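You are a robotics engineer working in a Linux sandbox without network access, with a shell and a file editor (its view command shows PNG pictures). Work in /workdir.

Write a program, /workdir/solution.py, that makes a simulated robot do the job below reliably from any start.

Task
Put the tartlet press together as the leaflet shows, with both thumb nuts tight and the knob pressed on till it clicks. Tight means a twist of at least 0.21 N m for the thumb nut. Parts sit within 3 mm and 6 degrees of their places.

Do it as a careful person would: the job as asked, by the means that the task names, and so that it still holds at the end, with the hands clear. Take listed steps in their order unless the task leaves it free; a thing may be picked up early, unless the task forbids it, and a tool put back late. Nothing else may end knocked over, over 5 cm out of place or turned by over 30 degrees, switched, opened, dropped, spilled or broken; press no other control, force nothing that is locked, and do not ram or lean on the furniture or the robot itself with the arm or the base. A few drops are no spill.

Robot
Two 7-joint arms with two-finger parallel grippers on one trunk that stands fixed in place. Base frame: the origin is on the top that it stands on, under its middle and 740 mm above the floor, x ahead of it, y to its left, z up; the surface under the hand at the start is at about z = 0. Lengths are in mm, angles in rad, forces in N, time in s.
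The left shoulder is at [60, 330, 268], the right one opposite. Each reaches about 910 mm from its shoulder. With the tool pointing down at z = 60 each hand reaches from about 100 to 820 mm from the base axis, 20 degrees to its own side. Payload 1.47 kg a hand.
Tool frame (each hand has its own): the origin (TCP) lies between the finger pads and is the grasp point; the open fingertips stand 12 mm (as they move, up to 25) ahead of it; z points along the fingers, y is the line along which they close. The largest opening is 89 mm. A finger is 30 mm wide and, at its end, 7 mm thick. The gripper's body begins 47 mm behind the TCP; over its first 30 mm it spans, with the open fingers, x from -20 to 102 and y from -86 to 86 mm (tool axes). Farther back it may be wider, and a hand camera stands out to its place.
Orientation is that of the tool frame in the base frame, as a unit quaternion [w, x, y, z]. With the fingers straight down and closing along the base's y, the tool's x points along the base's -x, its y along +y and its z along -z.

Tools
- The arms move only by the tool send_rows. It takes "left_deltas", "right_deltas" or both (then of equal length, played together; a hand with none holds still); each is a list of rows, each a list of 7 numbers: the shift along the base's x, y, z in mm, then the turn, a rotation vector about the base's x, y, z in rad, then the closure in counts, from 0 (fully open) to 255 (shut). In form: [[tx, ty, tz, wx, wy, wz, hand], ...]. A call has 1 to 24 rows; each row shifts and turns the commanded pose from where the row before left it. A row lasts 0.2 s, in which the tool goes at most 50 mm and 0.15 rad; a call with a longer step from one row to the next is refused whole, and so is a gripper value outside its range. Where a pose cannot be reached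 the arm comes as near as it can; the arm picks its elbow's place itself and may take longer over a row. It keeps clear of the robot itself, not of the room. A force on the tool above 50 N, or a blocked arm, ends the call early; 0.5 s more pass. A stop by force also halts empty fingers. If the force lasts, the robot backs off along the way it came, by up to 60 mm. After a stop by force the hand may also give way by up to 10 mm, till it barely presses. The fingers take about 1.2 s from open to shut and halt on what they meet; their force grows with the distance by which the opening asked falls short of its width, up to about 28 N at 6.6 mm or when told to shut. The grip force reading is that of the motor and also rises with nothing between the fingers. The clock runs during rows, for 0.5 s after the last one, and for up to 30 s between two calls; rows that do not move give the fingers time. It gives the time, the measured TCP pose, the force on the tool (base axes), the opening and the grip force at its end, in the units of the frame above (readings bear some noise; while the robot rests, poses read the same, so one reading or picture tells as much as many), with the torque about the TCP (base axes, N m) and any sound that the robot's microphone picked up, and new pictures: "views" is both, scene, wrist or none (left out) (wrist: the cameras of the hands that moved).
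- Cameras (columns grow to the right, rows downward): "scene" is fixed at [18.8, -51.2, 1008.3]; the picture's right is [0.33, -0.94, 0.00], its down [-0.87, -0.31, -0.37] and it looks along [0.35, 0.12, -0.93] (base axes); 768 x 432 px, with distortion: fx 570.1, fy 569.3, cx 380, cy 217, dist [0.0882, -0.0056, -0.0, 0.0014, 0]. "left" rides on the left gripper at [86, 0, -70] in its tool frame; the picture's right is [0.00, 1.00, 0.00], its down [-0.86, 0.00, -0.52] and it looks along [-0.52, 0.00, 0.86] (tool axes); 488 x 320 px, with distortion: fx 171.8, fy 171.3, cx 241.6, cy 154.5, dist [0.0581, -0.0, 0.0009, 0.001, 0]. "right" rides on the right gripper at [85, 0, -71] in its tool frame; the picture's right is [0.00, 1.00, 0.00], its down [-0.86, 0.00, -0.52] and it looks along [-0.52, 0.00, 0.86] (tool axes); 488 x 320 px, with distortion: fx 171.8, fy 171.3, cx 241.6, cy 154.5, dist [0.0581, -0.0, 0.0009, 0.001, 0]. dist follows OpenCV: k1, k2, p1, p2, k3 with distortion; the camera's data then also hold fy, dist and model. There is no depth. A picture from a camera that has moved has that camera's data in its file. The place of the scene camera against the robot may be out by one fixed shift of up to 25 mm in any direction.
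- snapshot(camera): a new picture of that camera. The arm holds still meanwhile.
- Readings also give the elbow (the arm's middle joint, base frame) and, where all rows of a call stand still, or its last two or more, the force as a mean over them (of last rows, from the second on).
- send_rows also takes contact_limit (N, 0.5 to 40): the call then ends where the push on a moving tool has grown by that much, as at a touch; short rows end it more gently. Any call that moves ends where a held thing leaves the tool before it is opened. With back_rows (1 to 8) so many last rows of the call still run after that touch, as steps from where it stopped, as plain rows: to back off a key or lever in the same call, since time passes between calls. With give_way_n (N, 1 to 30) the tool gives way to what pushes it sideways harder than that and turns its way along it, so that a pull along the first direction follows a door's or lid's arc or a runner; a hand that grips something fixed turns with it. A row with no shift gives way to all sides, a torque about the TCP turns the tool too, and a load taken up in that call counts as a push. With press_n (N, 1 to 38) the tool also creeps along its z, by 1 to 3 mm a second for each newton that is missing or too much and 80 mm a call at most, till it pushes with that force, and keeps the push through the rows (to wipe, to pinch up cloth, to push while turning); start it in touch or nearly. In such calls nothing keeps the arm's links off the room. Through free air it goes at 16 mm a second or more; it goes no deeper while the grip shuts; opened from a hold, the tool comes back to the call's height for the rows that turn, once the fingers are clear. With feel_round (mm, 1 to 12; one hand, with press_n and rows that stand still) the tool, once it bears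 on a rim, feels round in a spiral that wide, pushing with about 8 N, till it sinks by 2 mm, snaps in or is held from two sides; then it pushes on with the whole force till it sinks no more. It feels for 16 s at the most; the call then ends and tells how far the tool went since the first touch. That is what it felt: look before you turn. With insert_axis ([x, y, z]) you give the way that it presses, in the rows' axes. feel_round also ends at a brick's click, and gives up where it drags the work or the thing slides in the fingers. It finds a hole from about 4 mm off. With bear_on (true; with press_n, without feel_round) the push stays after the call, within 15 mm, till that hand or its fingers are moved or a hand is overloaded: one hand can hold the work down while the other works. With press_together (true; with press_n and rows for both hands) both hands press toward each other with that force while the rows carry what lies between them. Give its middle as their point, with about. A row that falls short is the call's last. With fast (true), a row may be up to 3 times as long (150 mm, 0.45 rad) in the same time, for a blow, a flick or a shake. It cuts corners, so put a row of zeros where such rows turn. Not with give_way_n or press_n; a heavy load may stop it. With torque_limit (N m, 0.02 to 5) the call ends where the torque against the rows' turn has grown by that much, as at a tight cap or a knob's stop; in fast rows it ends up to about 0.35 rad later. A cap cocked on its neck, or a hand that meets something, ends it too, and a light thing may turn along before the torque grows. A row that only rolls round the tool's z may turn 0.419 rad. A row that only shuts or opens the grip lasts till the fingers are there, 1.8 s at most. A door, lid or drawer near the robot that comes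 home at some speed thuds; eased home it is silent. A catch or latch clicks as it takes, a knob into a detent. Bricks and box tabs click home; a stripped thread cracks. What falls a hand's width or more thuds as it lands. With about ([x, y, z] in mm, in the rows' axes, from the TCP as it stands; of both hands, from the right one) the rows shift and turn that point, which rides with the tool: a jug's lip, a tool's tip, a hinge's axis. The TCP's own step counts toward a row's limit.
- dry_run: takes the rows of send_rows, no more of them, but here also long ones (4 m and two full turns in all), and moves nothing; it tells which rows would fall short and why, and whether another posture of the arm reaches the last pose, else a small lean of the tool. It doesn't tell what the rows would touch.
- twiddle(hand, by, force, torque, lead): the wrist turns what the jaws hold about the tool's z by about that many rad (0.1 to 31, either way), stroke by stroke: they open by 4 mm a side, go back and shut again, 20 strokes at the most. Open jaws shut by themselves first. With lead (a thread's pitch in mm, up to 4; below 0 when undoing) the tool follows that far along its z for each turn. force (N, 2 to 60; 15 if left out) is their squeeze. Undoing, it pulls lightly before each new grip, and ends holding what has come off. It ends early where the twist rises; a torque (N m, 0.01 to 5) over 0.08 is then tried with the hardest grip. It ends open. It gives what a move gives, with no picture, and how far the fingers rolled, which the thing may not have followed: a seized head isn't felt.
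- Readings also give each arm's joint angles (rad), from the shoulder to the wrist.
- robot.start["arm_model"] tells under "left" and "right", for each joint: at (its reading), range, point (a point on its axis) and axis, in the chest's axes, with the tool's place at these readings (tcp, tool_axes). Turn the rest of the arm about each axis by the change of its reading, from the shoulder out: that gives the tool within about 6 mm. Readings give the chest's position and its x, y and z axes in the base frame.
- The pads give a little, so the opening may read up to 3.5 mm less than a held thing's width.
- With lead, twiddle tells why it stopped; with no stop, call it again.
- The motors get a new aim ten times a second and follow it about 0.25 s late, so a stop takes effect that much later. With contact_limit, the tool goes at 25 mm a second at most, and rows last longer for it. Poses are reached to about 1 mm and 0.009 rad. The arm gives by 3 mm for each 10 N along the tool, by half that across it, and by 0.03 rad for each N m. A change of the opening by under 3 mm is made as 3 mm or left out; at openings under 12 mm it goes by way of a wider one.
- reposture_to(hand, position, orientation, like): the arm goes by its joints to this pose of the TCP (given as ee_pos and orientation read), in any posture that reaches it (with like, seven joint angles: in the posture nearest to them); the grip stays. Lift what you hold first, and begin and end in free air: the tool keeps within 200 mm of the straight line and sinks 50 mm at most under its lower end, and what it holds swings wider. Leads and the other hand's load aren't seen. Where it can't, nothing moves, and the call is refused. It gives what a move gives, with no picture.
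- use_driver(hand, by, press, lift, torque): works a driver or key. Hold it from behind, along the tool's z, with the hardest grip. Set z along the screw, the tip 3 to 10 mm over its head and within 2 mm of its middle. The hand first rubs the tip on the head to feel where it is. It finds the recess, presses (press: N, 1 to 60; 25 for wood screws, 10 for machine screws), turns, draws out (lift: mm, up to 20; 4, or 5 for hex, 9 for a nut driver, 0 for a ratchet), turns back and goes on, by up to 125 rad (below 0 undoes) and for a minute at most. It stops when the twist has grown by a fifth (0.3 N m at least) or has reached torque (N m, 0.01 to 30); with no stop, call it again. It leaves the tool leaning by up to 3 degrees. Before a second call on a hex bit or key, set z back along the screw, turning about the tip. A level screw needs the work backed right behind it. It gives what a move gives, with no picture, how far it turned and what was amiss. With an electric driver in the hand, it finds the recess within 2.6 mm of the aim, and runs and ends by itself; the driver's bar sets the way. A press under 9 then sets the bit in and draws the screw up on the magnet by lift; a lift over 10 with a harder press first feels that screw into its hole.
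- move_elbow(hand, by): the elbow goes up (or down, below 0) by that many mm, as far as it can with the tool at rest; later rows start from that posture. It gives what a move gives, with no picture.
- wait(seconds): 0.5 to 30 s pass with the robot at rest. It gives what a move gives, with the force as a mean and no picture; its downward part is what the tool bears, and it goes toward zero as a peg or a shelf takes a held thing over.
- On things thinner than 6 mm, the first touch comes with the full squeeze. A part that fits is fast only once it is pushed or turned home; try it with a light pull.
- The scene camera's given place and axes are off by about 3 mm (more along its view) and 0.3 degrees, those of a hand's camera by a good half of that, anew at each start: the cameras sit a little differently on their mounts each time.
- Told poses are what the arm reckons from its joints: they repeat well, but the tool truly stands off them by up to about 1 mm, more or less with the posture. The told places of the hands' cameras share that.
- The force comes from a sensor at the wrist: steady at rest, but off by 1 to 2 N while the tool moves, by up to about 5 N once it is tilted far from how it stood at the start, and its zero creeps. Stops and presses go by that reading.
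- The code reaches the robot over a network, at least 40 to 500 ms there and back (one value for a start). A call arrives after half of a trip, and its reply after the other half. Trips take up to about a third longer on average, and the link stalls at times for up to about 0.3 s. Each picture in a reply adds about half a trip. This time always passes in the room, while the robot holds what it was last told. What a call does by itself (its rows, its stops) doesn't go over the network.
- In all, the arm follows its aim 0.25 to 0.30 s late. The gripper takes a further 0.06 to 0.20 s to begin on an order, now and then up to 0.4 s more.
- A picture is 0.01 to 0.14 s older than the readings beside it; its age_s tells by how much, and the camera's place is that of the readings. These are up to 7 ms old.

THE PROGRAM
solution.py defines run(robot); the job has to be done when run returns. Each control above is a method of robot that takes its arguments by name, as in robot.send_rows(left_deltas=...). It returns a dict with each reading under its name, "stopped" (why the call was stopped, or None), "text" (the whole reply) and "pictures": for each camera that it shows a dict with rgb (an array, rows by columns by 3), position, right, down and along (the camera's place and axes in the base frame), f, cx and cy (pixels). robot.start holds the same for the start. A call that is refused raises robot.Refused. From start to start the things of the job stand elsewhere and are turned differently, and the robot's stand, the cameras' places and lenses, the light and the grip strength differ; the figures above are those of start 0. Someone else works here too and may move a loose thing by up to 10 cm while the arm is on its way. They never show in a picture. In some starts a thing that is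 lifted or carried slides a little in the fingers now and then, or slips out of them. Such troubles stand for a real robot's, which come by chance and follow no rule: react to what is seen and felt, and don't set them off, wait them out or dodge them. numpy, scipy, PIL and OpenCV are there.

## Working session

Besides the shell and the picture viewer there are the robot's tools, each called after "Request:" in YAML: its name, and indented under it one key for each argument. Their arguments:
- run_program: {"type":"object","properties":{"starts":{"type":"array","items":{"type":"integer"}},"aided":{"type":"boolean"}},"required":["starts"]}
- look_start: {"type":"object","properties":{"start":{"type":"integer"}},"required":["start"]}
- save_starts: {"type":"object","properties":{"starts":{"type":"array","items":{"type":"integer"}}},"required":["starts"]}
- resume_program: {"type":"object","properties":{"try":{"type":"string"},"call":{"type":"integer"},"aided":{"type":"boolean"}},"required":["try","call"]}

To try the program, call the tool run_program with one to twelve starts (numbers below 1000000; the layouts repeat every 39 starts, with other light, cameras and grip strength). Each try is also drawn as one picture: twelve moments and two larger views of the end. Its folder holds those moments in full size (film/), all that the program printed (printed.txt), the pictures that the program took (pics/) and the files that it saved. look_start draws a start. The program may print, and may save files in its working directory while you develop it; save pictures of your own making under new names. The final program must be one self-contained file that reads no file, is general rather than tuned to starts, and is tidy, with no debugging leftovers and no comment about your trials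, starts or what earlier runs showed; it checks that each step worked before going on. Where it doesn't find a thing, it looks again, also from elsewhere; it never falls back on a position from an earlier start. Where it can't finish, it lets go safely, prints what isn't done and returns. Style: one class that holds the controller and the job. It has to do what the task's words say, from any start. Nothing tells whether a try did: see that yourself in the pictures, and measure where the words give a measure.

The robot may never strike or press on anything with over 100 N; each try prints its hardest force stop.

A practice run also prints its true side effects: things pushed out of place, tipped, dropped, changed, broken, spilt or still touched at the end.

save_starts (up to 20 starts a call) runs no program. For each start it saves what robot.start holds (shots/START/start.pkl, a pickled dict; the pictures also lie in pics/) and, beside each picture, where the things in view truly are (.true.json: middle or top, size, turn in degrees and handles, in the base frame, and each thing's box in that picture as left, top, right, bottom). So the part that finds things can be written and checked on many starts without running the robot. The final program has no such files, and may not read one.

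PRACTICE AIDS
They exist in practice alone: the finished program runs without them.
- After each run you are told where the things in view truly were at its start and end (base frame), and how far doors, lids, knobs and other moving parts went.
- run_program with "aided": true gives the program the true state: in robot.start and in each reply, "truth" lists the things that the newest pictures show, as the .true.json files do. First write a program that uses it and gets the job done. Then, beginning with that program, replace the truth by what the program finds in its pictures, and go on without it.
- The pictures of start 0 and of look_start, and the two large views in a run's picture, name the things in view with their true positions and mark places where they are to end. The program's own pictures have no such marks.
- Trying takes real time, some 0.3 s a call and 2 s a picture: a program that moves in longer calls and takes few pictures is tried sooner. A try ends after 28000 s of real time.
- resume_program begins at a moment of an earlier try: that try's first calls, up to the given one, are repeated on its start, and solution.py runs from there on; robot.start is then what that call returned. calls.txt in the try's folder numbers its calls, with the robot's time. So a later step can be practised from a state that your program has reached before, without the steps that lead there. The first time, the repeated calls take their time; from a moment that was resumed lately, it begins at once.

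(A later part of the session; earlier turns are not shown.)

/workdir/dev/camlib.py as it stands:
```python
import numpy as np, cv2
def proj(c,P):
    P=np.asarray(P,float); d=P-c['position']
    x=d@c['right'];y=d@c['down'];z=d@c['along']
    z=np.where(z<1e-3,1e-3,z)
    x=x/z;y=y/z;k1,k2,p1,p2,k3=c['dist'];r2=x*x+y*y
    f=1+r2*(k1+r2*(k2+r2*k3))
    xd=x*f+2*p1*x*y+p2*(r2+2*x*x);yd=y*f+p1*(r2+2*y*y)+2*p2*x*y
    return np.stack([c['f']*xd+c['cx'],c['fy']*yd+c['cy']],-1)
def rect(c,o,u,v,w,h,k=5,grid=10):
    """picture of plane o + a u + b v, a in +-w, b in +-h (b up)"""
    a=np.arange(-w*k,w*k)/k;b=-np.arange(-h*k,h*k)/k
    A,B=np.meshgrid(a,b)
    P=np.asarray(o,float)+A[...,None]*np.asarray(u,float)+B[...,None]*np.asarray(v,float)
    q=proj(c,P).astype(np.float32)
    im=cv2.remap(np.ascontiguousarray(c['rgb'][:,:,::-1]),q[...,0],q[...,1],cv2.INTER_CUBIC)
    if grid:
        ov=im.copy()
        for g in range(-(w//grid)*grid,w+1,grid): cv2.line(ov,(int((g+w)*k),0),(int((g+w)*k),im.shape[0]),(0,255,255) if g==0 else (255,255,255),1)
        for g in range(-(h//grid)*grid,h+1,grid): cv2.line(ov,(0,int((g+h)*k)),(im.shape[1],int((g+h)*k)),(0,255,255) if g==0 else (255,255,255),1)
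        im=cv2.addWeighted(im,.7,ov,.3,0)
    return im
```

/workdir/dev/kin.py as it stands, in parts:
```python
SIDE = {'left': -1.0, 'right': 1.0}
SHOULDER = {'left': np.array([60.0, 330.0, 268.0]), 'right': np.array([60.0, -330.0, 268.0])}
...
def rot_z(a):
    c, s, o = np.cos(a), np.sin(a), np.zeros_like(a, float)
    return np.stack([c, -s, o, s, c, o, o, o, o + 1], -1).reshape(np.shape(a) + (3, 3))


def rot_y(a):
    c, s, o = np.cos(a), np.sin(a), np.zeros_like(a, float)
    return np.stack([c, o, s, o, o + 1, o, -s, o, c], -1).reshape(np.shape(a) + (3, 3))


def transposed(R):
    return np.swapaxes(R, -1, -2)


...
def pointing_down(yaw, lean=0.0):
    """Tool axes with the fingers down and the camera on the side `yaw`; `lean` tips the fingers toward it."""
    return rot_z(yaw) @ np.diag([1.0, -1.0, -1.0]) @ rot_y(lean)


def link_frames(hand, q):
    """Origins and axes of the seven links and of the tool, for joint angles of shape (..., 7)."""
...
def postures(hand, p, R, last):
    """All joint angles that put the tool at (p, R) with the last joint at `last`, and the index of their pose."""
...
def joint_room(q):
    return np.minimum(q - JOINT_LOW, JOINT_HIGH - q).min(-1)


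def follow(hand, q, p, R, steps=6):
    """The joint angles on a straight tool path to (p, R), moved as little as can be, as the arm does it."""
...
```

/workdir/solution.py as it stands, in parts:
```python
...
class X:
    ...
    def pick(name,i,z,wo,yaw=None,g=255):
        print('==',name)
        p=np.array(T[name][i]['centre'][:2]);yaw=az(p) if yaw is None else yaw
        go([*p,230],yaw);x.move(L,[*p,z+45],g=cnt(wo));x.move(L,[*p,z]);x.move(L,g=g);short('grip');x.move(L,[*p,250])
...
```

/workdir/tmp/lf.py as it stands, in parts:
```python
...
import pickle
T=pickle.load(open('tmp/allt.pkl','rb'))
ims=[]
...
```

View /workdir/tmp/a.png

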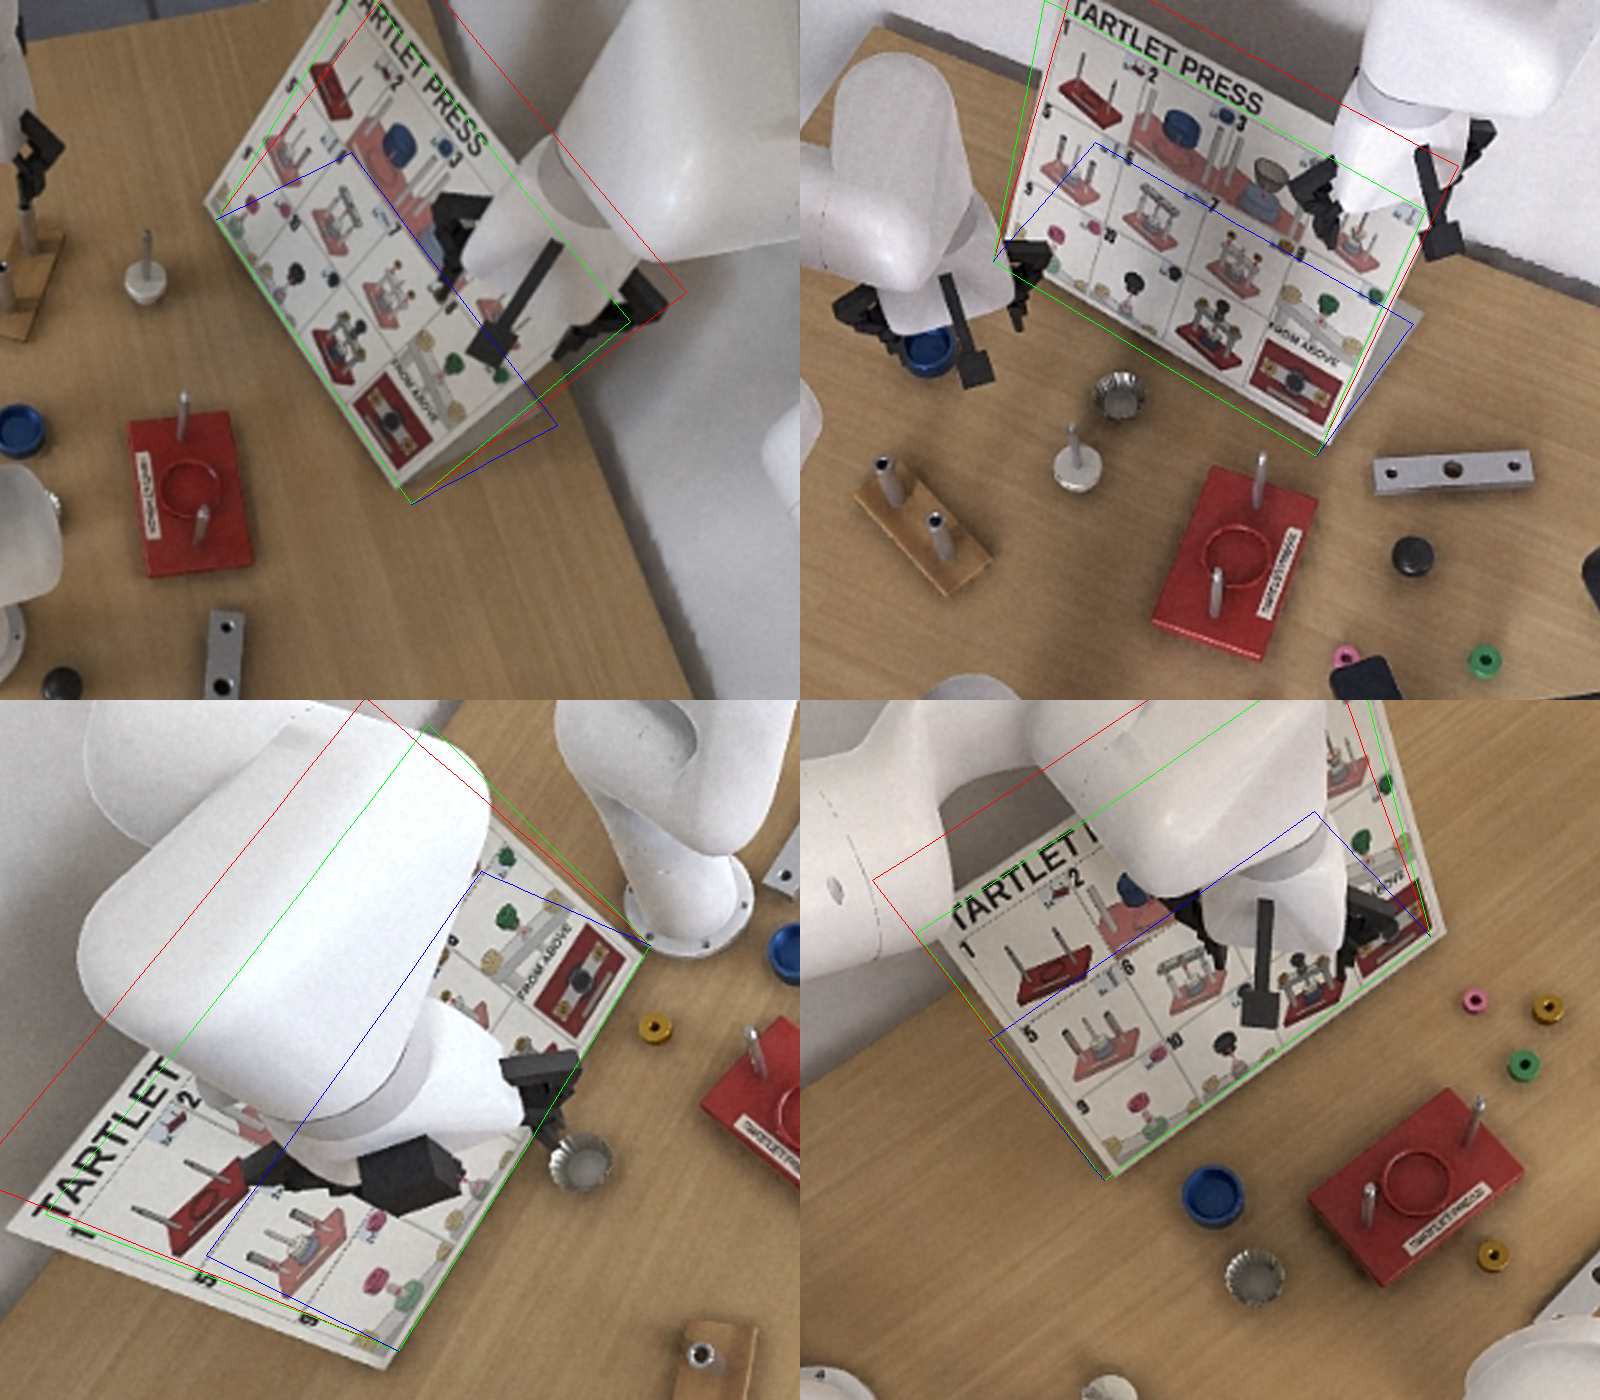

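```bash
cd /workdir && cat > dev/head.py <<'E'
"""Puts the tartlet press together, with the hand cameras for eyes and the wrist force for touch."""
from types import SimpleNamespace

import cv2
import numpy as np
from numpy.linalg import norm
from scipy import ndimage
from scipy.optimize import least_squares
from scipy.sparse.csgraph import dijkstra
from scipy.spatial.distance import cdist
from scipy.spatial.transform import Rotation

E
cat > dev/geo.py <<'E'


# Shapes of the robot and of the things (mm)

UP = np.array([0.0, 0.0, 1.0])
OTHER = {'left': 'right', 'right': 'left'}
ARM_BALLS = np.array([  # link, x, y, z, radius, for the right arm
    (0, 0, 0, 0, 50), (0, 0, 45, 0, 50), (1, 0, 85, 0, 50), (1, 0, 85, 55, 48), (1, 0, 60, 105, 48), (1, 0, 0, 120, 48),
    (1, 0, 0, 175, 48), (2, 0, 0, 230, 48), (2, 20, 0, 275, 48), (2, 52, -10, 293, 46), (3, 0, -55, 0, 46),
    (3, 0, -92, 0, 42), (3, -38, -92, 35, 42), (3, -70, -85, 70, 42), (3, -77, -40, 75, 44), (3, -77, 0, 85, 44),
    (3, -77, 0, 135, 44), (4, 0, 0, -155, 44), (4, 0, -30, -115, 36), (4, 0, -60, -85, 28), (4, 0, -65, -45, 28),
    (4, 0, -50, 0, 38), (5, 0, 0, 0, 40), (5, -40, 0, 0, 44), (5, -76, 0, -10, 40), (5, -76, 0, 35, 39),
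    (5, -76, 0, 75, 39)])
PALM_BALLS = np.array([  # x, y, z, radius in the tool frame
    (0, 0, -67, 25), (0, 30, -67, 25), (0, -30, -67, 25), (0, 14, -100, 39), (0, -14, -100, 39), (0, 0, -135, 42),
    (-38, 0, -98, 27), (93, 0, -80, 25), (72, 0, -98, 15), (52, 0, -110, 15)])
FINGER_BALLS = np.array([  # the same from the inner edge of a fingertip
    (-10, 4, -5, 5.5), (0, 4, -5, 5.5), (10, 4, -5, 5.5), (-9, 6, -17, 7), (9, 6, -17, 7), (-8, 6, -30, 8),
    (8, 6, -30, 8), (0, 10, -46, 17), (0, 26, -58, 13), (0, 35, -72, 14)])
POST_X, POST_TOP, PLATE_TOP = 62.0, 133.0, 21.0
SHAPES = {  # turned: (x, outline as (radius, z) pairs); blocks: (half length, half width, height); bores: (x, radius, z)
    'base': dict(blocks=[(90, 57.5, PLATE_TOP)], turned=[(x, [(5, PLATE_TOP), (5, POST_TOP)]) for x in (-POST_X, POST_X)]),
    'rack': dict(blocks=[(75, 30, 12)], turned=[(x, [(5, 12), (5, 34)]) for x in (-40, 40)]),
    'die': dict(turned=[(0, [(29, 0), (29, 24)])], bores=[(0, 23, 24)]),
    'tin': dict(turned=[(0, [(17, 0), (27, 21), (27, 22)])]),
    'punch': dict(turned=[(0, [(15, 0), (24, 20), (24, 28)]), (0, [(5, 28), (5, 117)])]),
    'sleeve': dict(turned=[(0, [(9.7, 0), (9.7, 80)])], bores=[(0, 6, 0), (0, 6, 80)]),
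    'bridge': dict(blocks=[(79, 17, 16)], bores=[(x, r, z) for x, r in ((-POST_X, 5.8), (0, 9.5), (POST_X, 5.8)) for z in (0, 16)]),
    'nut': dict(turned=[(0, [(14.2, 0), (14.2, 14)])], bores=[(0, 5, 0), (0, 5, 14)]),
    'bush': dict(turned=[(0, [(9, 0), (9, 12)]), (0, [(15, 12), (15, 24)])], bores=[(0, 5.8, 0), (0, 5.8, 24)]),
    'ring': dict(turned=[(0, [(12, 0), (12, 10.5)])], bores=[(0, 5.5, 0), (0, 5.5, 10.5)]),
    'knob': dict(turned=[(0, [(12, 0), (12, 12)]), (0, [(21, 12), (21, 35)])]),
}
SHEET_WIDTH, SHEET_LENGTH, SHEET_LEAN, LEAFLET_DEPTH = 420.0, 306.0, np.radians(30), 193.0


def solid(centre, half, axes=np.eye(3), rounded=False, pad=0.0):
    """A box or, if rounded, a cylinder along its own z, grown by `pad` on all sides."""
    return SimpleNamespace(centre=np.asarray(centre, float), half=np.asarray(half, float), axes=axes, rounded=rounded, pad=pad)


def pillar(x, y, radius, low, high):
    return solid((x, y, (low + high) / 2), (radius, radius, (high - low) / 2), rounded=True)


TRUNK = [pillar(0, 0, 50, 0, 45), pillar(0, 0, 40, 45, 97), solid((0, 0, 106), (72, 27, 9)), solid((-80, 0, 113), (37, 37, 17)),
         solid((-130, 0, 615), (20, 20, 520), rot_y(-0.254), True), solid((-260, 0, 1100), (90, 110, 90))]
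TRUNK += [part for x, y, _ in SHOULDER.values() for part in (pillar(x, y, 64, 0, 14), solid((x - 62, y, 40), (28, 35, 30)))]
COLUMNS = {hand: pillar(x, y, 50, 0, z) for hand, (x, y, z) in SHOULDER.items()}


def solids_of(thing, pick=max):
    """The solids that make up a thing; `pick` chooses between the two radii of a cone."""
    shape, found = SHAPES[thing.kind], []
    for a, b, height in shape.get('blocks', []):
        found.append(solid(thing.p + thing.R @ (0, 0, height / 2), (a, b, height / 2), thing.R))
    for x, outline in shape.get('turned', []):
        for (r0, z0), (r1, z1) in zip(outline, outline[1:]):
            r = pick(r0, r1)
            found.append(solid(thing.p + thing.R @ (x, 0, (z0 + z1) / 2), (r, r, (z1 - z0) / 2), thing.R, True))
    return found


def balls_of(thing):
    """Balls that cover a thing."""
    balls = []
    for s in solids_of(thing):
        long = 2 if s.rounded else 0
        girth = s.half[0] if s.rounded else norm(s.half[1:])
        count = int(np.ceil(s.half[long] / max(girth, 8) * 1.5))
        step = s.half[long] / count
        balls += [(*(s.centre + s.axes[:, long] * (2 * k + 1 - count) * step), np.hypot(girth, step)) for k in range(count)]
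    return np.array(balls)


def fingertip(opening):
    """How far the fingertips stand ahead of the TCP."""
    return np.interp(opening, (0, 18.8, 32.8, 46.8, 60.8, 74.8, 88.8), (24.4, 25.1, 24.7, 23.3, 20.7, 17.0, 12.1))


def hand_balls(opening):
    finger = FINGER_BALLS + (0, opening / 2, fingertip(opening), 0)
    return np.vstack([PALM_BALLS, finger, finger * (1, -1, 1, 1)])


def arm_balls(hand, q, tool_balls):
    """Centres (..., n, 3), radii and link numbers of the balls of an arm and of those that ride on its tool."""
    frames = link_frames(hand, q)
    links = np.r_[ARM_BALLS[:, 0], np.full(len(tool_balls), 7)]
    balls = np.vstack([ARM_BALLS[:, 1:] * (1, SIDE[hand], 1, 1), tool_balls])
    centres = [frames[k][0][..., None, :] + balls[links == k, :3] @ transposed(frames[k][1]) for k in np.unique(links)]
    return np.concatenate(centres, -2), balls[:, 3], links


def gaps(solids, centres, radii, far=80.0):
    """The gap between each ball and the solid nearest to it, up to `far`."""
    points, radii = centres.reshape(-1, 3), np.broadcast_to(radii, centres.shape[:-1]).ravel()
    gap, lengths = np.full(len(points), far), (points * points).sum(-1)
    for s in solids:
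        near = np.flatnonzero(lengths - 2 * points @ s.centre + s.centre @ s.centre < (norm(s.half) + s.pad + far + 50) ** 2)
        q = np.abs((points[near] - s.centre) @ s.axes)
        if s.rounded:
            q[:, 0] = q[:, 1] = np.hypot(q[:, 0], q[:, 1])
        q = (q - s.half)[:, int(s.rounded):]
        distance = norm(np.maximum(q, 0), axis=1) + np.minimum(q.max(1), 0)
        gap[near] = np.minimum(gap[near], distance - s.pad - radii[near])
    return gap.reshape(centres.shape[:-1])


def arm_clearance(hand, q, tool_balls, solids):
    """The least gap between an arm and the solids, the table or itself; links are given more room than the hand."""
    centres, radii, links = arm_balls(hand, q, tool_balls)
    gap = gaps(solids, centres, radii)
    gap[..., links >= 3] = np.minimum(gap[..., links >= 3], gaps([COLUMNS[hand]], centres[..., links >= 3, :], radii[links >= 3]))
    gap = np.minimum(gap, np.where(radii > 20, centres[..., 2] - radii, np.inf)) - np.where(links < 7, 10, 0)
    a, b = np.nonzero((links[:, None] + 3 <= links) & (radii > 12))
    own = norm(centres[..., a, :] - centres[..., b, :], axis=-1) - radii[a] - radii[b]
    return np.minimum(gap.min(-1), 2 * own.min(-1))


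def leaflet_solid(leaflet, pad):
    """The leaflet as a slab behind its sheet; its place is the middle of its front edge, its y points to its back."""
    axes = leaflet.R @ Rotation.from_rotvec((-SHEET_LEAN, 0, 0)).as_matrix()
    return solid(leaflet.p + axes @ (0, 80, SHEET_LENGTH / 2), (SHEET_WIDTH / 2, 80, SHEET_LENGTH / 2), axes, pad=pad)


def thing_at(kind, p, R=np.eye(3)):
    return SimpleNamespace(kind=kind, p=np.array(p, float), R=np.array(R, float))
E
cat > dev/truth.py <<'E'
NAMES={'tartlet press base':'base','press die':'die','fluted tartlet tin':'tin','press punch':'punch','spacer sleeve':'sleeve','press bridge':'bridge','guide bush':'bush','stop ring':'ring','thumb nut':'nut','palm knob':'knob','leaflet':'leaflet','peg rack':'rack'}
def true_thing(t):
    k=NAMES.get(t['name'])
    if k is None: return None
    R=rot_z(np.radians(t['yaw']));p=np.array([*t['centre'][:2],t['foot_top_z'][0]],float)
    if k=='leaflet': p=p-R[:,1]*96.5
    th=thing_at(k,p,R);th.tilt=t['tilt'];th.centre=np.array(t['centre']);return th
E
cat dev/head.py dev/kin.py dev/geo.py dev/truth.py > tmp/lib.py
cat > tmp/feas.py <<'E'
from lib import *
import pickle,time,sys
T=pickle.load(open('tmp/allt.pkl','rb'))
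GR={'die':(30,76,35+21-35),'tin':(36.5,72,33),'punch':(92,40,35),'sleeve':(80,42,21),'bridge':(27,56,101),'nut':(27,48,117),'bush':(38.5,50,105),'ring':(27,44,128.5),'knob':(38,60,139)}
PARK=np.array([0,-.3,0,.6,0,.9,0])
def options(hand,p,yaws,opening,solids,rise,lean=0):
    hb=hand_balls(opening);R=pointing_down(np.asarray(yaws),lean)
    g=gaps(solids+[COLUMNS[hand]],p+hb[:,:3]@transposed(R),hb[:,3]).min(-1)
    R=R[g>1]
    if not len(R): return -99,0
    last=np.linspace(-2.9,2.9,30);R=np.repeat(R,len(last),0)
    q,i=postures(hand,p,R,np.resize(last,len(R)));R=R[i]
    k=joint_room(q)>.1;q,R=q[k],R[k]
    if not len(q): return -98,0
    c=arm_clearance(hand,q,hb,solids);k=c>1;q,R,c=q[k],R[k],c[k]
    if not len(q): return -97,0
    P=follow(hand,q,p+UP*rise,R,3)
    ok=(joint_room(P).min(-1)>.08)&(norm(link_frames(hand,P[:,-1])[7][0]-p-UP*rise,axis=-1)<1)
    c=np.minimum(c,arm_clearance(hand,P,hb,solids).min(-1));ok&=c>1
    return (c[ok].max() if ok.any() else -96),len(np.unique(np.round(np.arctan2(R[ok,1,0],R[ok,0,0]),2)))
Y=np.arange(24)*np.pi/12
for s in range(39):
    t0=time.time();th=[true_thing(t) for t in T[s]];lf=[t for t in th if t.kind=='leaflet'];th=[t for t in th if t.kind!='leaflet']
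    fixed=list(TRUNK)
    if lf:
        lf=lf[0];a=np.round(np.arctan2(lf.R[1,1],lf.R[0,1])/(np.pi/4))*np.pi/4;n=rot_z(a)[:,0]
        d=max((lf.p+lf.R@(x,193,0))@n for x in(-210,210))
        fixed+=[leaflet_solid(lf,8),solid(n*(d+300)+UP*700,(300,2000,900),rot_z(a),pad=10)]
    base=[t for t in th if t.kind=='base'][0];out=[]
    for hand in SIDE:
        c,r,_=arm_balls(OTHER[hand],PARK,hand_balls(40));S=fixed+[COLUMNS[OTHER[hand]]]+[solid(x,(0,0,0),pad=y) for x,y in zip(c,r) if y>20]
        row=[];asm=[]
        for kind in GR:
            z,w,seat=GR[kind]
            for j,t in enumerate([t for t in th if t.kind==kind]):
                later=[u for u in th if u is not t and (u.kind in('base','rack') or list(GR).index(u.kind)>=list(GR).index(kind))]
                obs=S+[x for u in later+asm for x in solids_of(u)]
                yaws=Y if kind!='bridge' else np.arctan2(t.R[1,0],t.R[0,0])+np.array([0,np.pi])
                a=options(hand,t.p+UP*z,yaws,w,obs,70)
                at=base.p+base.R@((1-2*j)*62*(kind in('nut','sleeve')),0,seat)
                if kind=='bridge': yaws=np.arctan2(base.R[1,0],base.R[0,0])+np.array([0,np.pi])
                b=options(hand,at+UP*z,yaws,w-8,obs,max(165-seat,50))
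                asm.append(thing_at(kind,at,base.R))
                row.append((kind,a,b))
        out.append(row)
    msg=''
    for L,Rr in zip(*out):
        l,r=[min(x[1][0],x[2][0]) for x in(L,Rr)]
        if max(l,r)<0: msg+=f' [{L[0]} NONE L{L[1][0]:.0f},{L[2][0]:.0f} R{Rr[1][0]:.0f},{Rr[2][0]:.0f}]'
        else: msg+=f" {L[0][:3]}:{'B' if min(l,r)>0 else 'L' if l>0 else 'R'}{max(l,r):.0f}"+(f'({L[2][1]},{Rr[2][1]})' if L[0]=='nut' else '')
    print(s,msg,f'{time.time()-t0:.0f}s',flush=True)
E
cd /workdir && PYTHONPATH=tmp timeout 570 python tmp/feas.py
```

```text
Traceback (most recent call last):
  File "/workdir/tmp/feas.py", line 1, in <module>
    from lib import *
  File "/workdir/tmp/lib.py", line 4, in <module>
    import cv2
ModuleNotFoundError: No module named 'cv2'
```

```bash
cd /workdir && echo $PYTHONPATH && timeout 570 python tmp/feas.py
```

```text
0  die:B11 tin:B6 pun:L43 sle:L5 sle:L5 bri:B12 nut:B5(24,24) nut:B5(24,24) bus:B5 rin:B4 kno:B21 10s
1  die:L11 tin:L6 pun:B43 sle:L5 sle:L5 bri:R12 nut:L5(24,24) nut:B5(24,24) bus:B5 rin:B4 kno:B21 8s
2  die:L11 tin:L6 pun:L45 bri:B12 nut:B5(24,24) nut:L5(24,0) bus:B5 rin:B4 kno:B21 6s
3  die:L11 tin:B6 pun:L44 sle:L5 bri:B12 nut:B5(24,24) nut:B5(24,24) bus:B5 rin:B4 kno:B21 8s
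4  die:L11 tin:L6 pun:B41 sle:L5 sle:L5 bri:B12 [nut NONE L-99,5 R-99,5] nut:B5(24,24) bus:B2 rin:B4 kno:B21 8s
5  die:L11 tin:B6 pun:L44 sle:L5 sle:L5 bri:B12 nut:B5(24,24) nut:B5(24,24) bus:B5 rin:B2 kno:B21 9s
6  die:B11 tin:B6 pun:B45 sle:B5 sle:R5 bri:R12 nut:R5(24,24) nut:B5(24,24) bus:R6 rin:R4 kno:R21 11s
7  die:B11 tin:L6 pun:B43 sle:L5 sle:L5 bri:B12 nut:B4(24,24) nut:B4(24,24) bus:B5 rin:B4 8s
8  die:L11 tin:L6 pun:L44 sle:L5 sle:L5 bri:B12 nut:B5(24,24) nut:B5(24,24) bus:L5 kno:B1 8s
9  die:L11 tin:B6 pun:L43 sle:L5 sle:L5 bri:B12 nut:B5(24,24) nut:B5(24,24) [bush NONE L-99,5 R-99,5] rin:R4 kno:L19 8s
10  die:B11 tin:L6 pun:B45 sle:L5 sle:B5 bri:B12 nut:B5(24,24) nut:B5(24,24) bus:B6 rin:B4 kno:B21 9s
11  die:L11 tin:B6 pun:L43 sle:L5 sle:L5 bri:B12 nut:L4(24,0) nut:B4(24,24) kno:L7 7s
12  die:L11 tin:B6 pun:L43 sle:L5 sle:L5 bri:B12 nut:B5(24,24) nut:B5(24,24) bus:B5 rin:B4 [knob NONE L-99,21 R-99,21] 10s
13  die:B11 tin:B6 pun:B45 sle:L5 sle:B5 bri:R12 nut:B5(24,24) nut:B5(24,24) bus:R5 rin:R4 kno:R21 8s
14  die:L11 tin:B6 pun:L43 sle:L5 sle:L5 bri:B12 nut:B5(24,24) nut:B5(24,24) bus:B5 [ring NONE L-99,4 R-99,4] kno:B21 10s
15  tin:B20 pun:L44 sle:L5 sle:L5 bri:B12 nut:B5(24,24) nut:B5(24,24) bus:B5 rin:B4 [knob NONE L-99,21 R-99,21] 8s
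16  die:B11 tin:B6 pun:L42 sle:L5 sle:L5 bri:B10 nut:B4(24,24) nut:B4(24,24) bus:B5 rin:B4 kno:L21 11s
17  die:L11 tin:B6 pun:L44 sle:B5 sle:B5 bri:B5 nut:B5(24,24) nut:B5(24,24) bus:B5 rin:B4 kno:B21 13s
18  die:B11 tin:L6 pun:B44 sle:L5 sle:L5 bri:B12 nut:B5(24,24) nut:L5(20,0) bus:B5 rin:B4 kno:B21 12s
19  die:L11 tin:L6 pun:L43 sle:L5 sle:L5 bri:B12 nut:B5(24,24) nut:L5(24,24) bus:B5 rin:B4 kno:B21 10s
20  die:B11 tin:B6 pun:L44 sle:L5 sle:L5 bri:B12 nut:L5(24,0) nut:B5(24,24) bus:B5 rin:B4 kno:B21 12s
21  die:L11 tin:L6 pun:L43 bri:B12 nut:B5(19,16) nut:B5(24,24) bus:B5 rin:B4 kno:B21 8s
22  die:L11 tin:L6 pun:L44 sle:L5 sle:L5 bri:B12 nut:B5(24,24) nut:B5(24,24) bus:B5 rin:B4 kno:B21 9s
23  die:L11 tin:L6 pun:L44 sle:L5 sle:L5 bri:L12 nut:B5(24,24) nut:L5(24,0) bus:L5 rin:L4 kno:L21 9s
24  die:L11 tin:L6 pun:L43 sle:L5 sle:L5 bri:L12 nut:L5(24,0) nut:L5(24,0) bus:L5 rin:L4 kno:L21 9s
25  die:L11 tin:L6 pun:L45 sle:L5 sle:L5 bri:B12 nut:B5(24,24) nut:B5(24,24) bus:B5 rin:B4 kno:B21 8s
26  die:B11 tin:L6 pun:B43 sle:L5 sle:L5 bri:B12 nut:B4(24,24) [nut NONE L-99,4 R-99,4] bus:B5 rin:B4 [knob NONE L-99,21 R-99,21] 8s
27  die:L11 tin:B6 pun:B43 sle:L5 sle:B5 bri:B12 nut:B4(24,24) nut:B4(24,24) bus:B5 [ring NONE L-99,4 R-99,4] kno:B21 10s
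28  die:B11 tin:L6 pun:L45 sle:L5 sle:L5 bri:B12 nut:B5(24,24) nut:B5(24,24) bus:B5 rin:R4 kno:B21 9s
29  die:L11 tin:L6 pun:B44 sle:L5 sle:L2 bri:B12 nut:B5(24,24) nut:L3(3,0) bus:B5 rin:B4 [knob NONE L-99,21 R-99,21] 6s
30  die:B11 tin:L6 pun:L36 sle:L5 sle:L5 bri:B12 nut:B5(24,24) nut:L5(24,24) bus:B6 rin:B4 kno:B21 10s
31  tin:L19 pun:L44 sle:L5 sle:L5 bri:L12 nut:B5(24,24) nut:L4(24,0) bus:L5 rin:L3 kno:L21 6s
32  die:L11 tin:L6 pun:L42 sle:L5 sle:L5 bri:L12 nut:L4(24,0) nut:B4(24,24) bus:L5 rin:L4 kno:L21 7s
33  die:B11 tin:B6 pun:L45 sle:L5 bri:B12 nut:B5(24,24) nut:L5(24,0) bus:B6 rin:B4 kno:B21 8s
34  die:B11 tin:L6 pun:B43 sle:L5 sle:L5 bri:B12 nut:B5(24,24) [nut NONE L-99,5 R-99,5] bus:B5 rin:B4 kno:B21 10s
35  die:B11 tin:L6 pun:L44 sle:L5 sle:L5 bri:B12 nut:B5(24,24) nut:B5(24,24) bus:B5 kno:B21 9s
36  die:R11 tin:R6 pun:B45 sle:R5 sle:R5 bri:R12 nut:B5(24,24) nut:R5(24,24) bus:B4 rin:B4 7s
37  die:B11 tin:L6 pun:L44 sle:L5 sle:L5 bri:B12 nut:B5(24,24) nut:B5(24,24) bus:B5 rin:B4 kno:B21 10s
38  die:B11 pun:B44 sle:L5 sle:L5 bri:B12 nut:B5(24,24) nut:B5(24,24) bus:R5 rin:B4 kno:B21 10s
```

```bash
cd /workdir && cat > tmp/feas2.py <<'E'
exec(open('tmp/feas.py').read().split('for s in range(39)')[0])
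for s,kind in((4,'nut'),(9,'bush'),(12,'knob'),(14,'ring'),(15,'knob'),(26,'nut'),(26,'knob'),(27,'ring'),(29,'knob'),(34,'nut'),(8,'knob'),(5,'ring'),(4,'bush')):
    th=[true_thing(t) for t in T[s]];th=[t for t in th if t.kind!='leaflet']
    t=min([t for t in th if t.kind==kind],key=lambda t:norm(t.p));z,w,seat=GR[kind]
    obs=TRUNK+[x for u in th if u is not t and(u.kind in('base','rack') or list(GR).index(u.kind)>=list(GR).index(kind)) for x in solids_of(u)]
    print(s,kind,t.p)
    for hand in SIDE: print('   ',hand,[(l,)+tuple(np.round(options(hand,t.p+UP*(z+abs(l)*5),Y,w,obs+[COLUMNS[OTHER[hand]]],20,l),0).tolist()) for l in(-.9,-.6,-.3,-.15,.15,.3,.6)])
E
python tmp/feas2.py
cat > tmp/mast.py <<'E'
import sys;sys.path.insert(0,'dev')
from camlib import *
from lib import *
import pickle
ims=[]
for s in(4,9,12,14,26,27,29,34):
    c=pickle.load(open(f'shots/{s}/start.pkl','rb'))['pictures']['scene'];k=4
    im=cv2.resize(c['rgb'][:,:,::-1],None,fx=k,fy=k,interpolation=cv2.INTER_CUBIC)
    for S in TRUNK[:5]:
        a=np.linspace(0,2*np.pi,25);ring=np.c_[np.cos(a),np.sin(a)] if S.rounded else np.array([(1,1),(1,-1),(-1,-1),(-1,1),(1,1)])
        for z in(-1,1):
            P=S.centre+(np.c_[ring,ring[:,0]*0+z]*S.half)@S.axes.T
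            if P[:,2].max()<500: cv2.polylines(im,[((proj(c,P)+.5)*k).astype(np.int32)],False,(0,255,0),1)
    m=proj(c,[0,0,60])*k;im=cv2.copyMakeBorder(im,400,400,400,400,0);x,y=np.clip(m,-100,None).astype(int)+400
    cr=np.zeros((560,480,3),np.uint8);q=im[y-280:y+280,x-240:x+240];cr[:q.shape[0],:q.shape[1]]=q;ims.append(cr)
cv2.imwrite('tmp/a.png',np.vstack([np.hstack(ims[:4]),np.hstack(ims[4:])]))
E
python tmp/mast.py
```

```text
4 nut [ 52. -74.   0.]
    left [(-0.9, -97, 0), (-0.6, 19.0, 5.0), (-0.3, 18.0, 6.0), (-0.15, 7.0, 6.0), (0.15, -99, 0), (0.3, -99, 0), (0.6, 16.0, 8.0)]
    right [(-0.9, -97, 0), (-0.6, 19.0, 5.0), (-0.3, 18.0, 6.0), (-0.15, 7.0, 6.0), (0.15, -99, 0), (0.3, -99, 0), (0.6, 16.0, 8.0)]
9 bush [-90.  74.   0.]
    left [(-0.9, -97, 0), (-0.6, 28.0, 8.0), (-0.3, 7.0, 6.0), (-0.15, -99, 0), (0.15, -99, 0), (0.3, -99, 0), (0.6, 8.0, 8.0)]
    right [(-0.9, -97, 0), (-0.6, 28.0, 8.0), (-0.3, 7.0, 6.0), (-0.15, -99, 0), (0.15, -99, 0), (0.3, -99, 0), (0.6, 8.0, 8.0)]
12 knob [82. 60.  0.]
    left [(-0.9, -97, 0), (-0.6, 30.0, 9.0), (-0.3, 15.0, 8.0), (-0.15, 7.0, 6.0), (0.15, -99, 0), (0.3, 6.0, 6.0), (0.6, 23.0, 9.0)]
    right [(-0.9, -97, 0), (-0.6, 30.0, 9.0), (-0.3, 15.0, 8.0), (-0.15, 7.0, 6.0), (0.15, -99, 0), (0.3, 6.0, 6.0), (0.6, 23.0, 9.0)]
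14 ring [105. -60.   0.]
    left [(-0.9, -97, 0), (-0.6, 19.0, 11.0), (-0.3, 19.0, 11.0), (-0.15, 11.0, 9.0), (0.15, 9.0, 4.0), (0.3, 18.0, 6.0), (0.6, 28.0, 11.0)]
    right [(-0.9, -97, 0), (-0.6, 19.0, 11.0), (-0.3, 19.0, 11.0), (-0.15, 11.0, 9.0), (0.15, 9.0, 4.0), (0.3, 18.0, 6.0), (0.6, 28.0, 11.0)]
15 knob [76. 65.  0.]
    left [(-0.9, -97, 0), (-0.6, 22.0, 9.0), (-0.3, 17.0, 7.0), (-0.15, 7.0, 6.0), (0.15, 3.0, 1.0), (0.3, 7.0, 5.0), (0.6, 24.0, 9.0)]
    right [(-0.9, -97, 0), (-0.6, 22.0, 9.0), (-0.3, 17.0, 7.0), (-0.15, 7.0, 6.0), (0.15, 3.0, 1.0), (0.3, 7.0, 5.0), (0.6, 24.0, 9.0)]
26 nut [-60. -63.   0.]
    left [(-0.9, -97, 0), (-0.6, 9.0, 2.0), (-0.3, -99, 0), (-0.15, -99, 0), (0.15, -99, 0), (0.3, -99, 0), (0.6, -99, 0)]
    right [(-0.9, -97, 0), (-0.6, 9.0, 2.0), (-0.3, -99, 0), (-0.15, -99, 0), (0.15, -99, 0), (0.3, -99, 0), (0.6, -99, 0)]
26 knob [106.   3.   0.]
    left [(-0.9, -97, 0), (-0.6, 30.0, 8.0), (-0.3, 13.0, 6.0), (-0.15, 3.0, 5.0), (0.15, -99, 0), (0.3, 5.0, 6.0), (0.6, 20.0, 8.0)]
    right [(-0.9, -97, 0), (-0.6, 30.0, 8.0), (-0.3, 13.0, 6.0), (-0.15, 3.0, 5.0), (0.15, -99, 0), (0.3, 5.0, 6.0), (0.6, 20.0, 8.0)]
27 ring [106. -15.   0.]
    left [(-0.9, -97, 0), (-0.6, 8.0, 3.0), (-0.3, 7.0, 7.0), (-0.15, -99, 0), (0.15, 2.0, 1.0), (0.3, 2.0, 1.0), (0.6, 13.0, 10.0)]
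    right [(-0.9, -97, 0), (-0.6, 8.0, 3.0), (-0.3, 7.0, 7.0), (-0.15, -99, 0), (0.15, 2.0, 1.0), (0.3, 2.0, 1.0), (0.6, 13.0, 10.0)]
29 knob [99. 42.  0.]
    left [(-0.9, -97, 0), (-0.6, 30.0, 10.0), (-0.3, 12.0, 8.0), (-0.15, 5.0, 6.0), (0.15, 4.0, 1.0), (0.3, 10.0, 8.0), (0.6, 22.0, 10.0)]
    right [(-0.9, -97, 0), (-0.6, 30.0, 10.0), (-0.3, 12.0, 8.0), (-0.15, 5.0, 6.0), (0.15, 4.0, 1.0), (0.3, 10.0, 8.0), (0.6, 22.0, 10.0)]
34 nut [101.  41.   0.]
    left [(-0.9, -97, 0), (-0.6, 19.0, 10.0), (-0.3, 8.0, 8.0), (-0.15, -99, 0), (0.15, 2.0, 1.0), (0.3, 10.0, 2.0), (0.6, 19.0, 10.0)]
    right [(-0.9, -97, 0), (-0.6, 19.0, 10.0), (-0.3, 8.0, 8.0), (-0.15, -99, 0), (0.15, 2.0, 1.0), (0.3, 10.0, 2.0), (0.6, 19.0, 10.0)]
8 knob [118.  29.   0.]
    left [(-0.9, -97, 0), (-0.6, 30.0, 10.0), (-0.3, 23.0, 8.0), (-0.15, 13.0, 8.0), (0.15, 7.0, 3.0), (0.3, 14.0, 8.0), (0.6, 25.0, 10.0)]
    right [(-0.9, -97, 0), (-0.6, 30.0, 10.0), (-0.3, 23.0, 8.0), (-0.15, 13.0, 8.0), (0.15, 7.0, 3.0), (0.3, 14.0, 8.0), (0.6, 25.0, 10.0)]
5 ring [104.  62.   0.]
    left [(-0.9, -97, 0), (-0.6, 19.0, 9.0), (-0.3, 20.0, 11.0), (-0.15, 12.0, 9.0), (0.15, 10.0, 4.0), (0.3, 20.0, 6.0), (0.6, 28.0, 12.0)]
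    right [(-0.9, -97, 0), (-0.6, 19.0, 9.0), (-0.3, 20.0, 11.0), (-0.15, 12.0, 9.0), (0.15, 10.0, 4.0), (0.3, 20.0, 6.0), (0.6, 28.0, 12.0)]
4 bush [29. 79.  0.]
    left [(-0.9, -97, 0), (-0.6, 7.0, 4.0), (-0.3, 6.0, 5.0), (-0.15, 4.0, 5.0), (0.15, -99, 0), (0.3, 2.0, 1.0), (0.6, 7.0, 4.0)]
    right [(-0.9, -97, 0), (-0.6, 7.0, 4.0), (-0.3, 6.0, 5.0), (-0.15, 4.0, 5.0), (0.15, -99, 0), (0.3, 2.0, 1.0), (0.6, 7.0, 4.0)]
```

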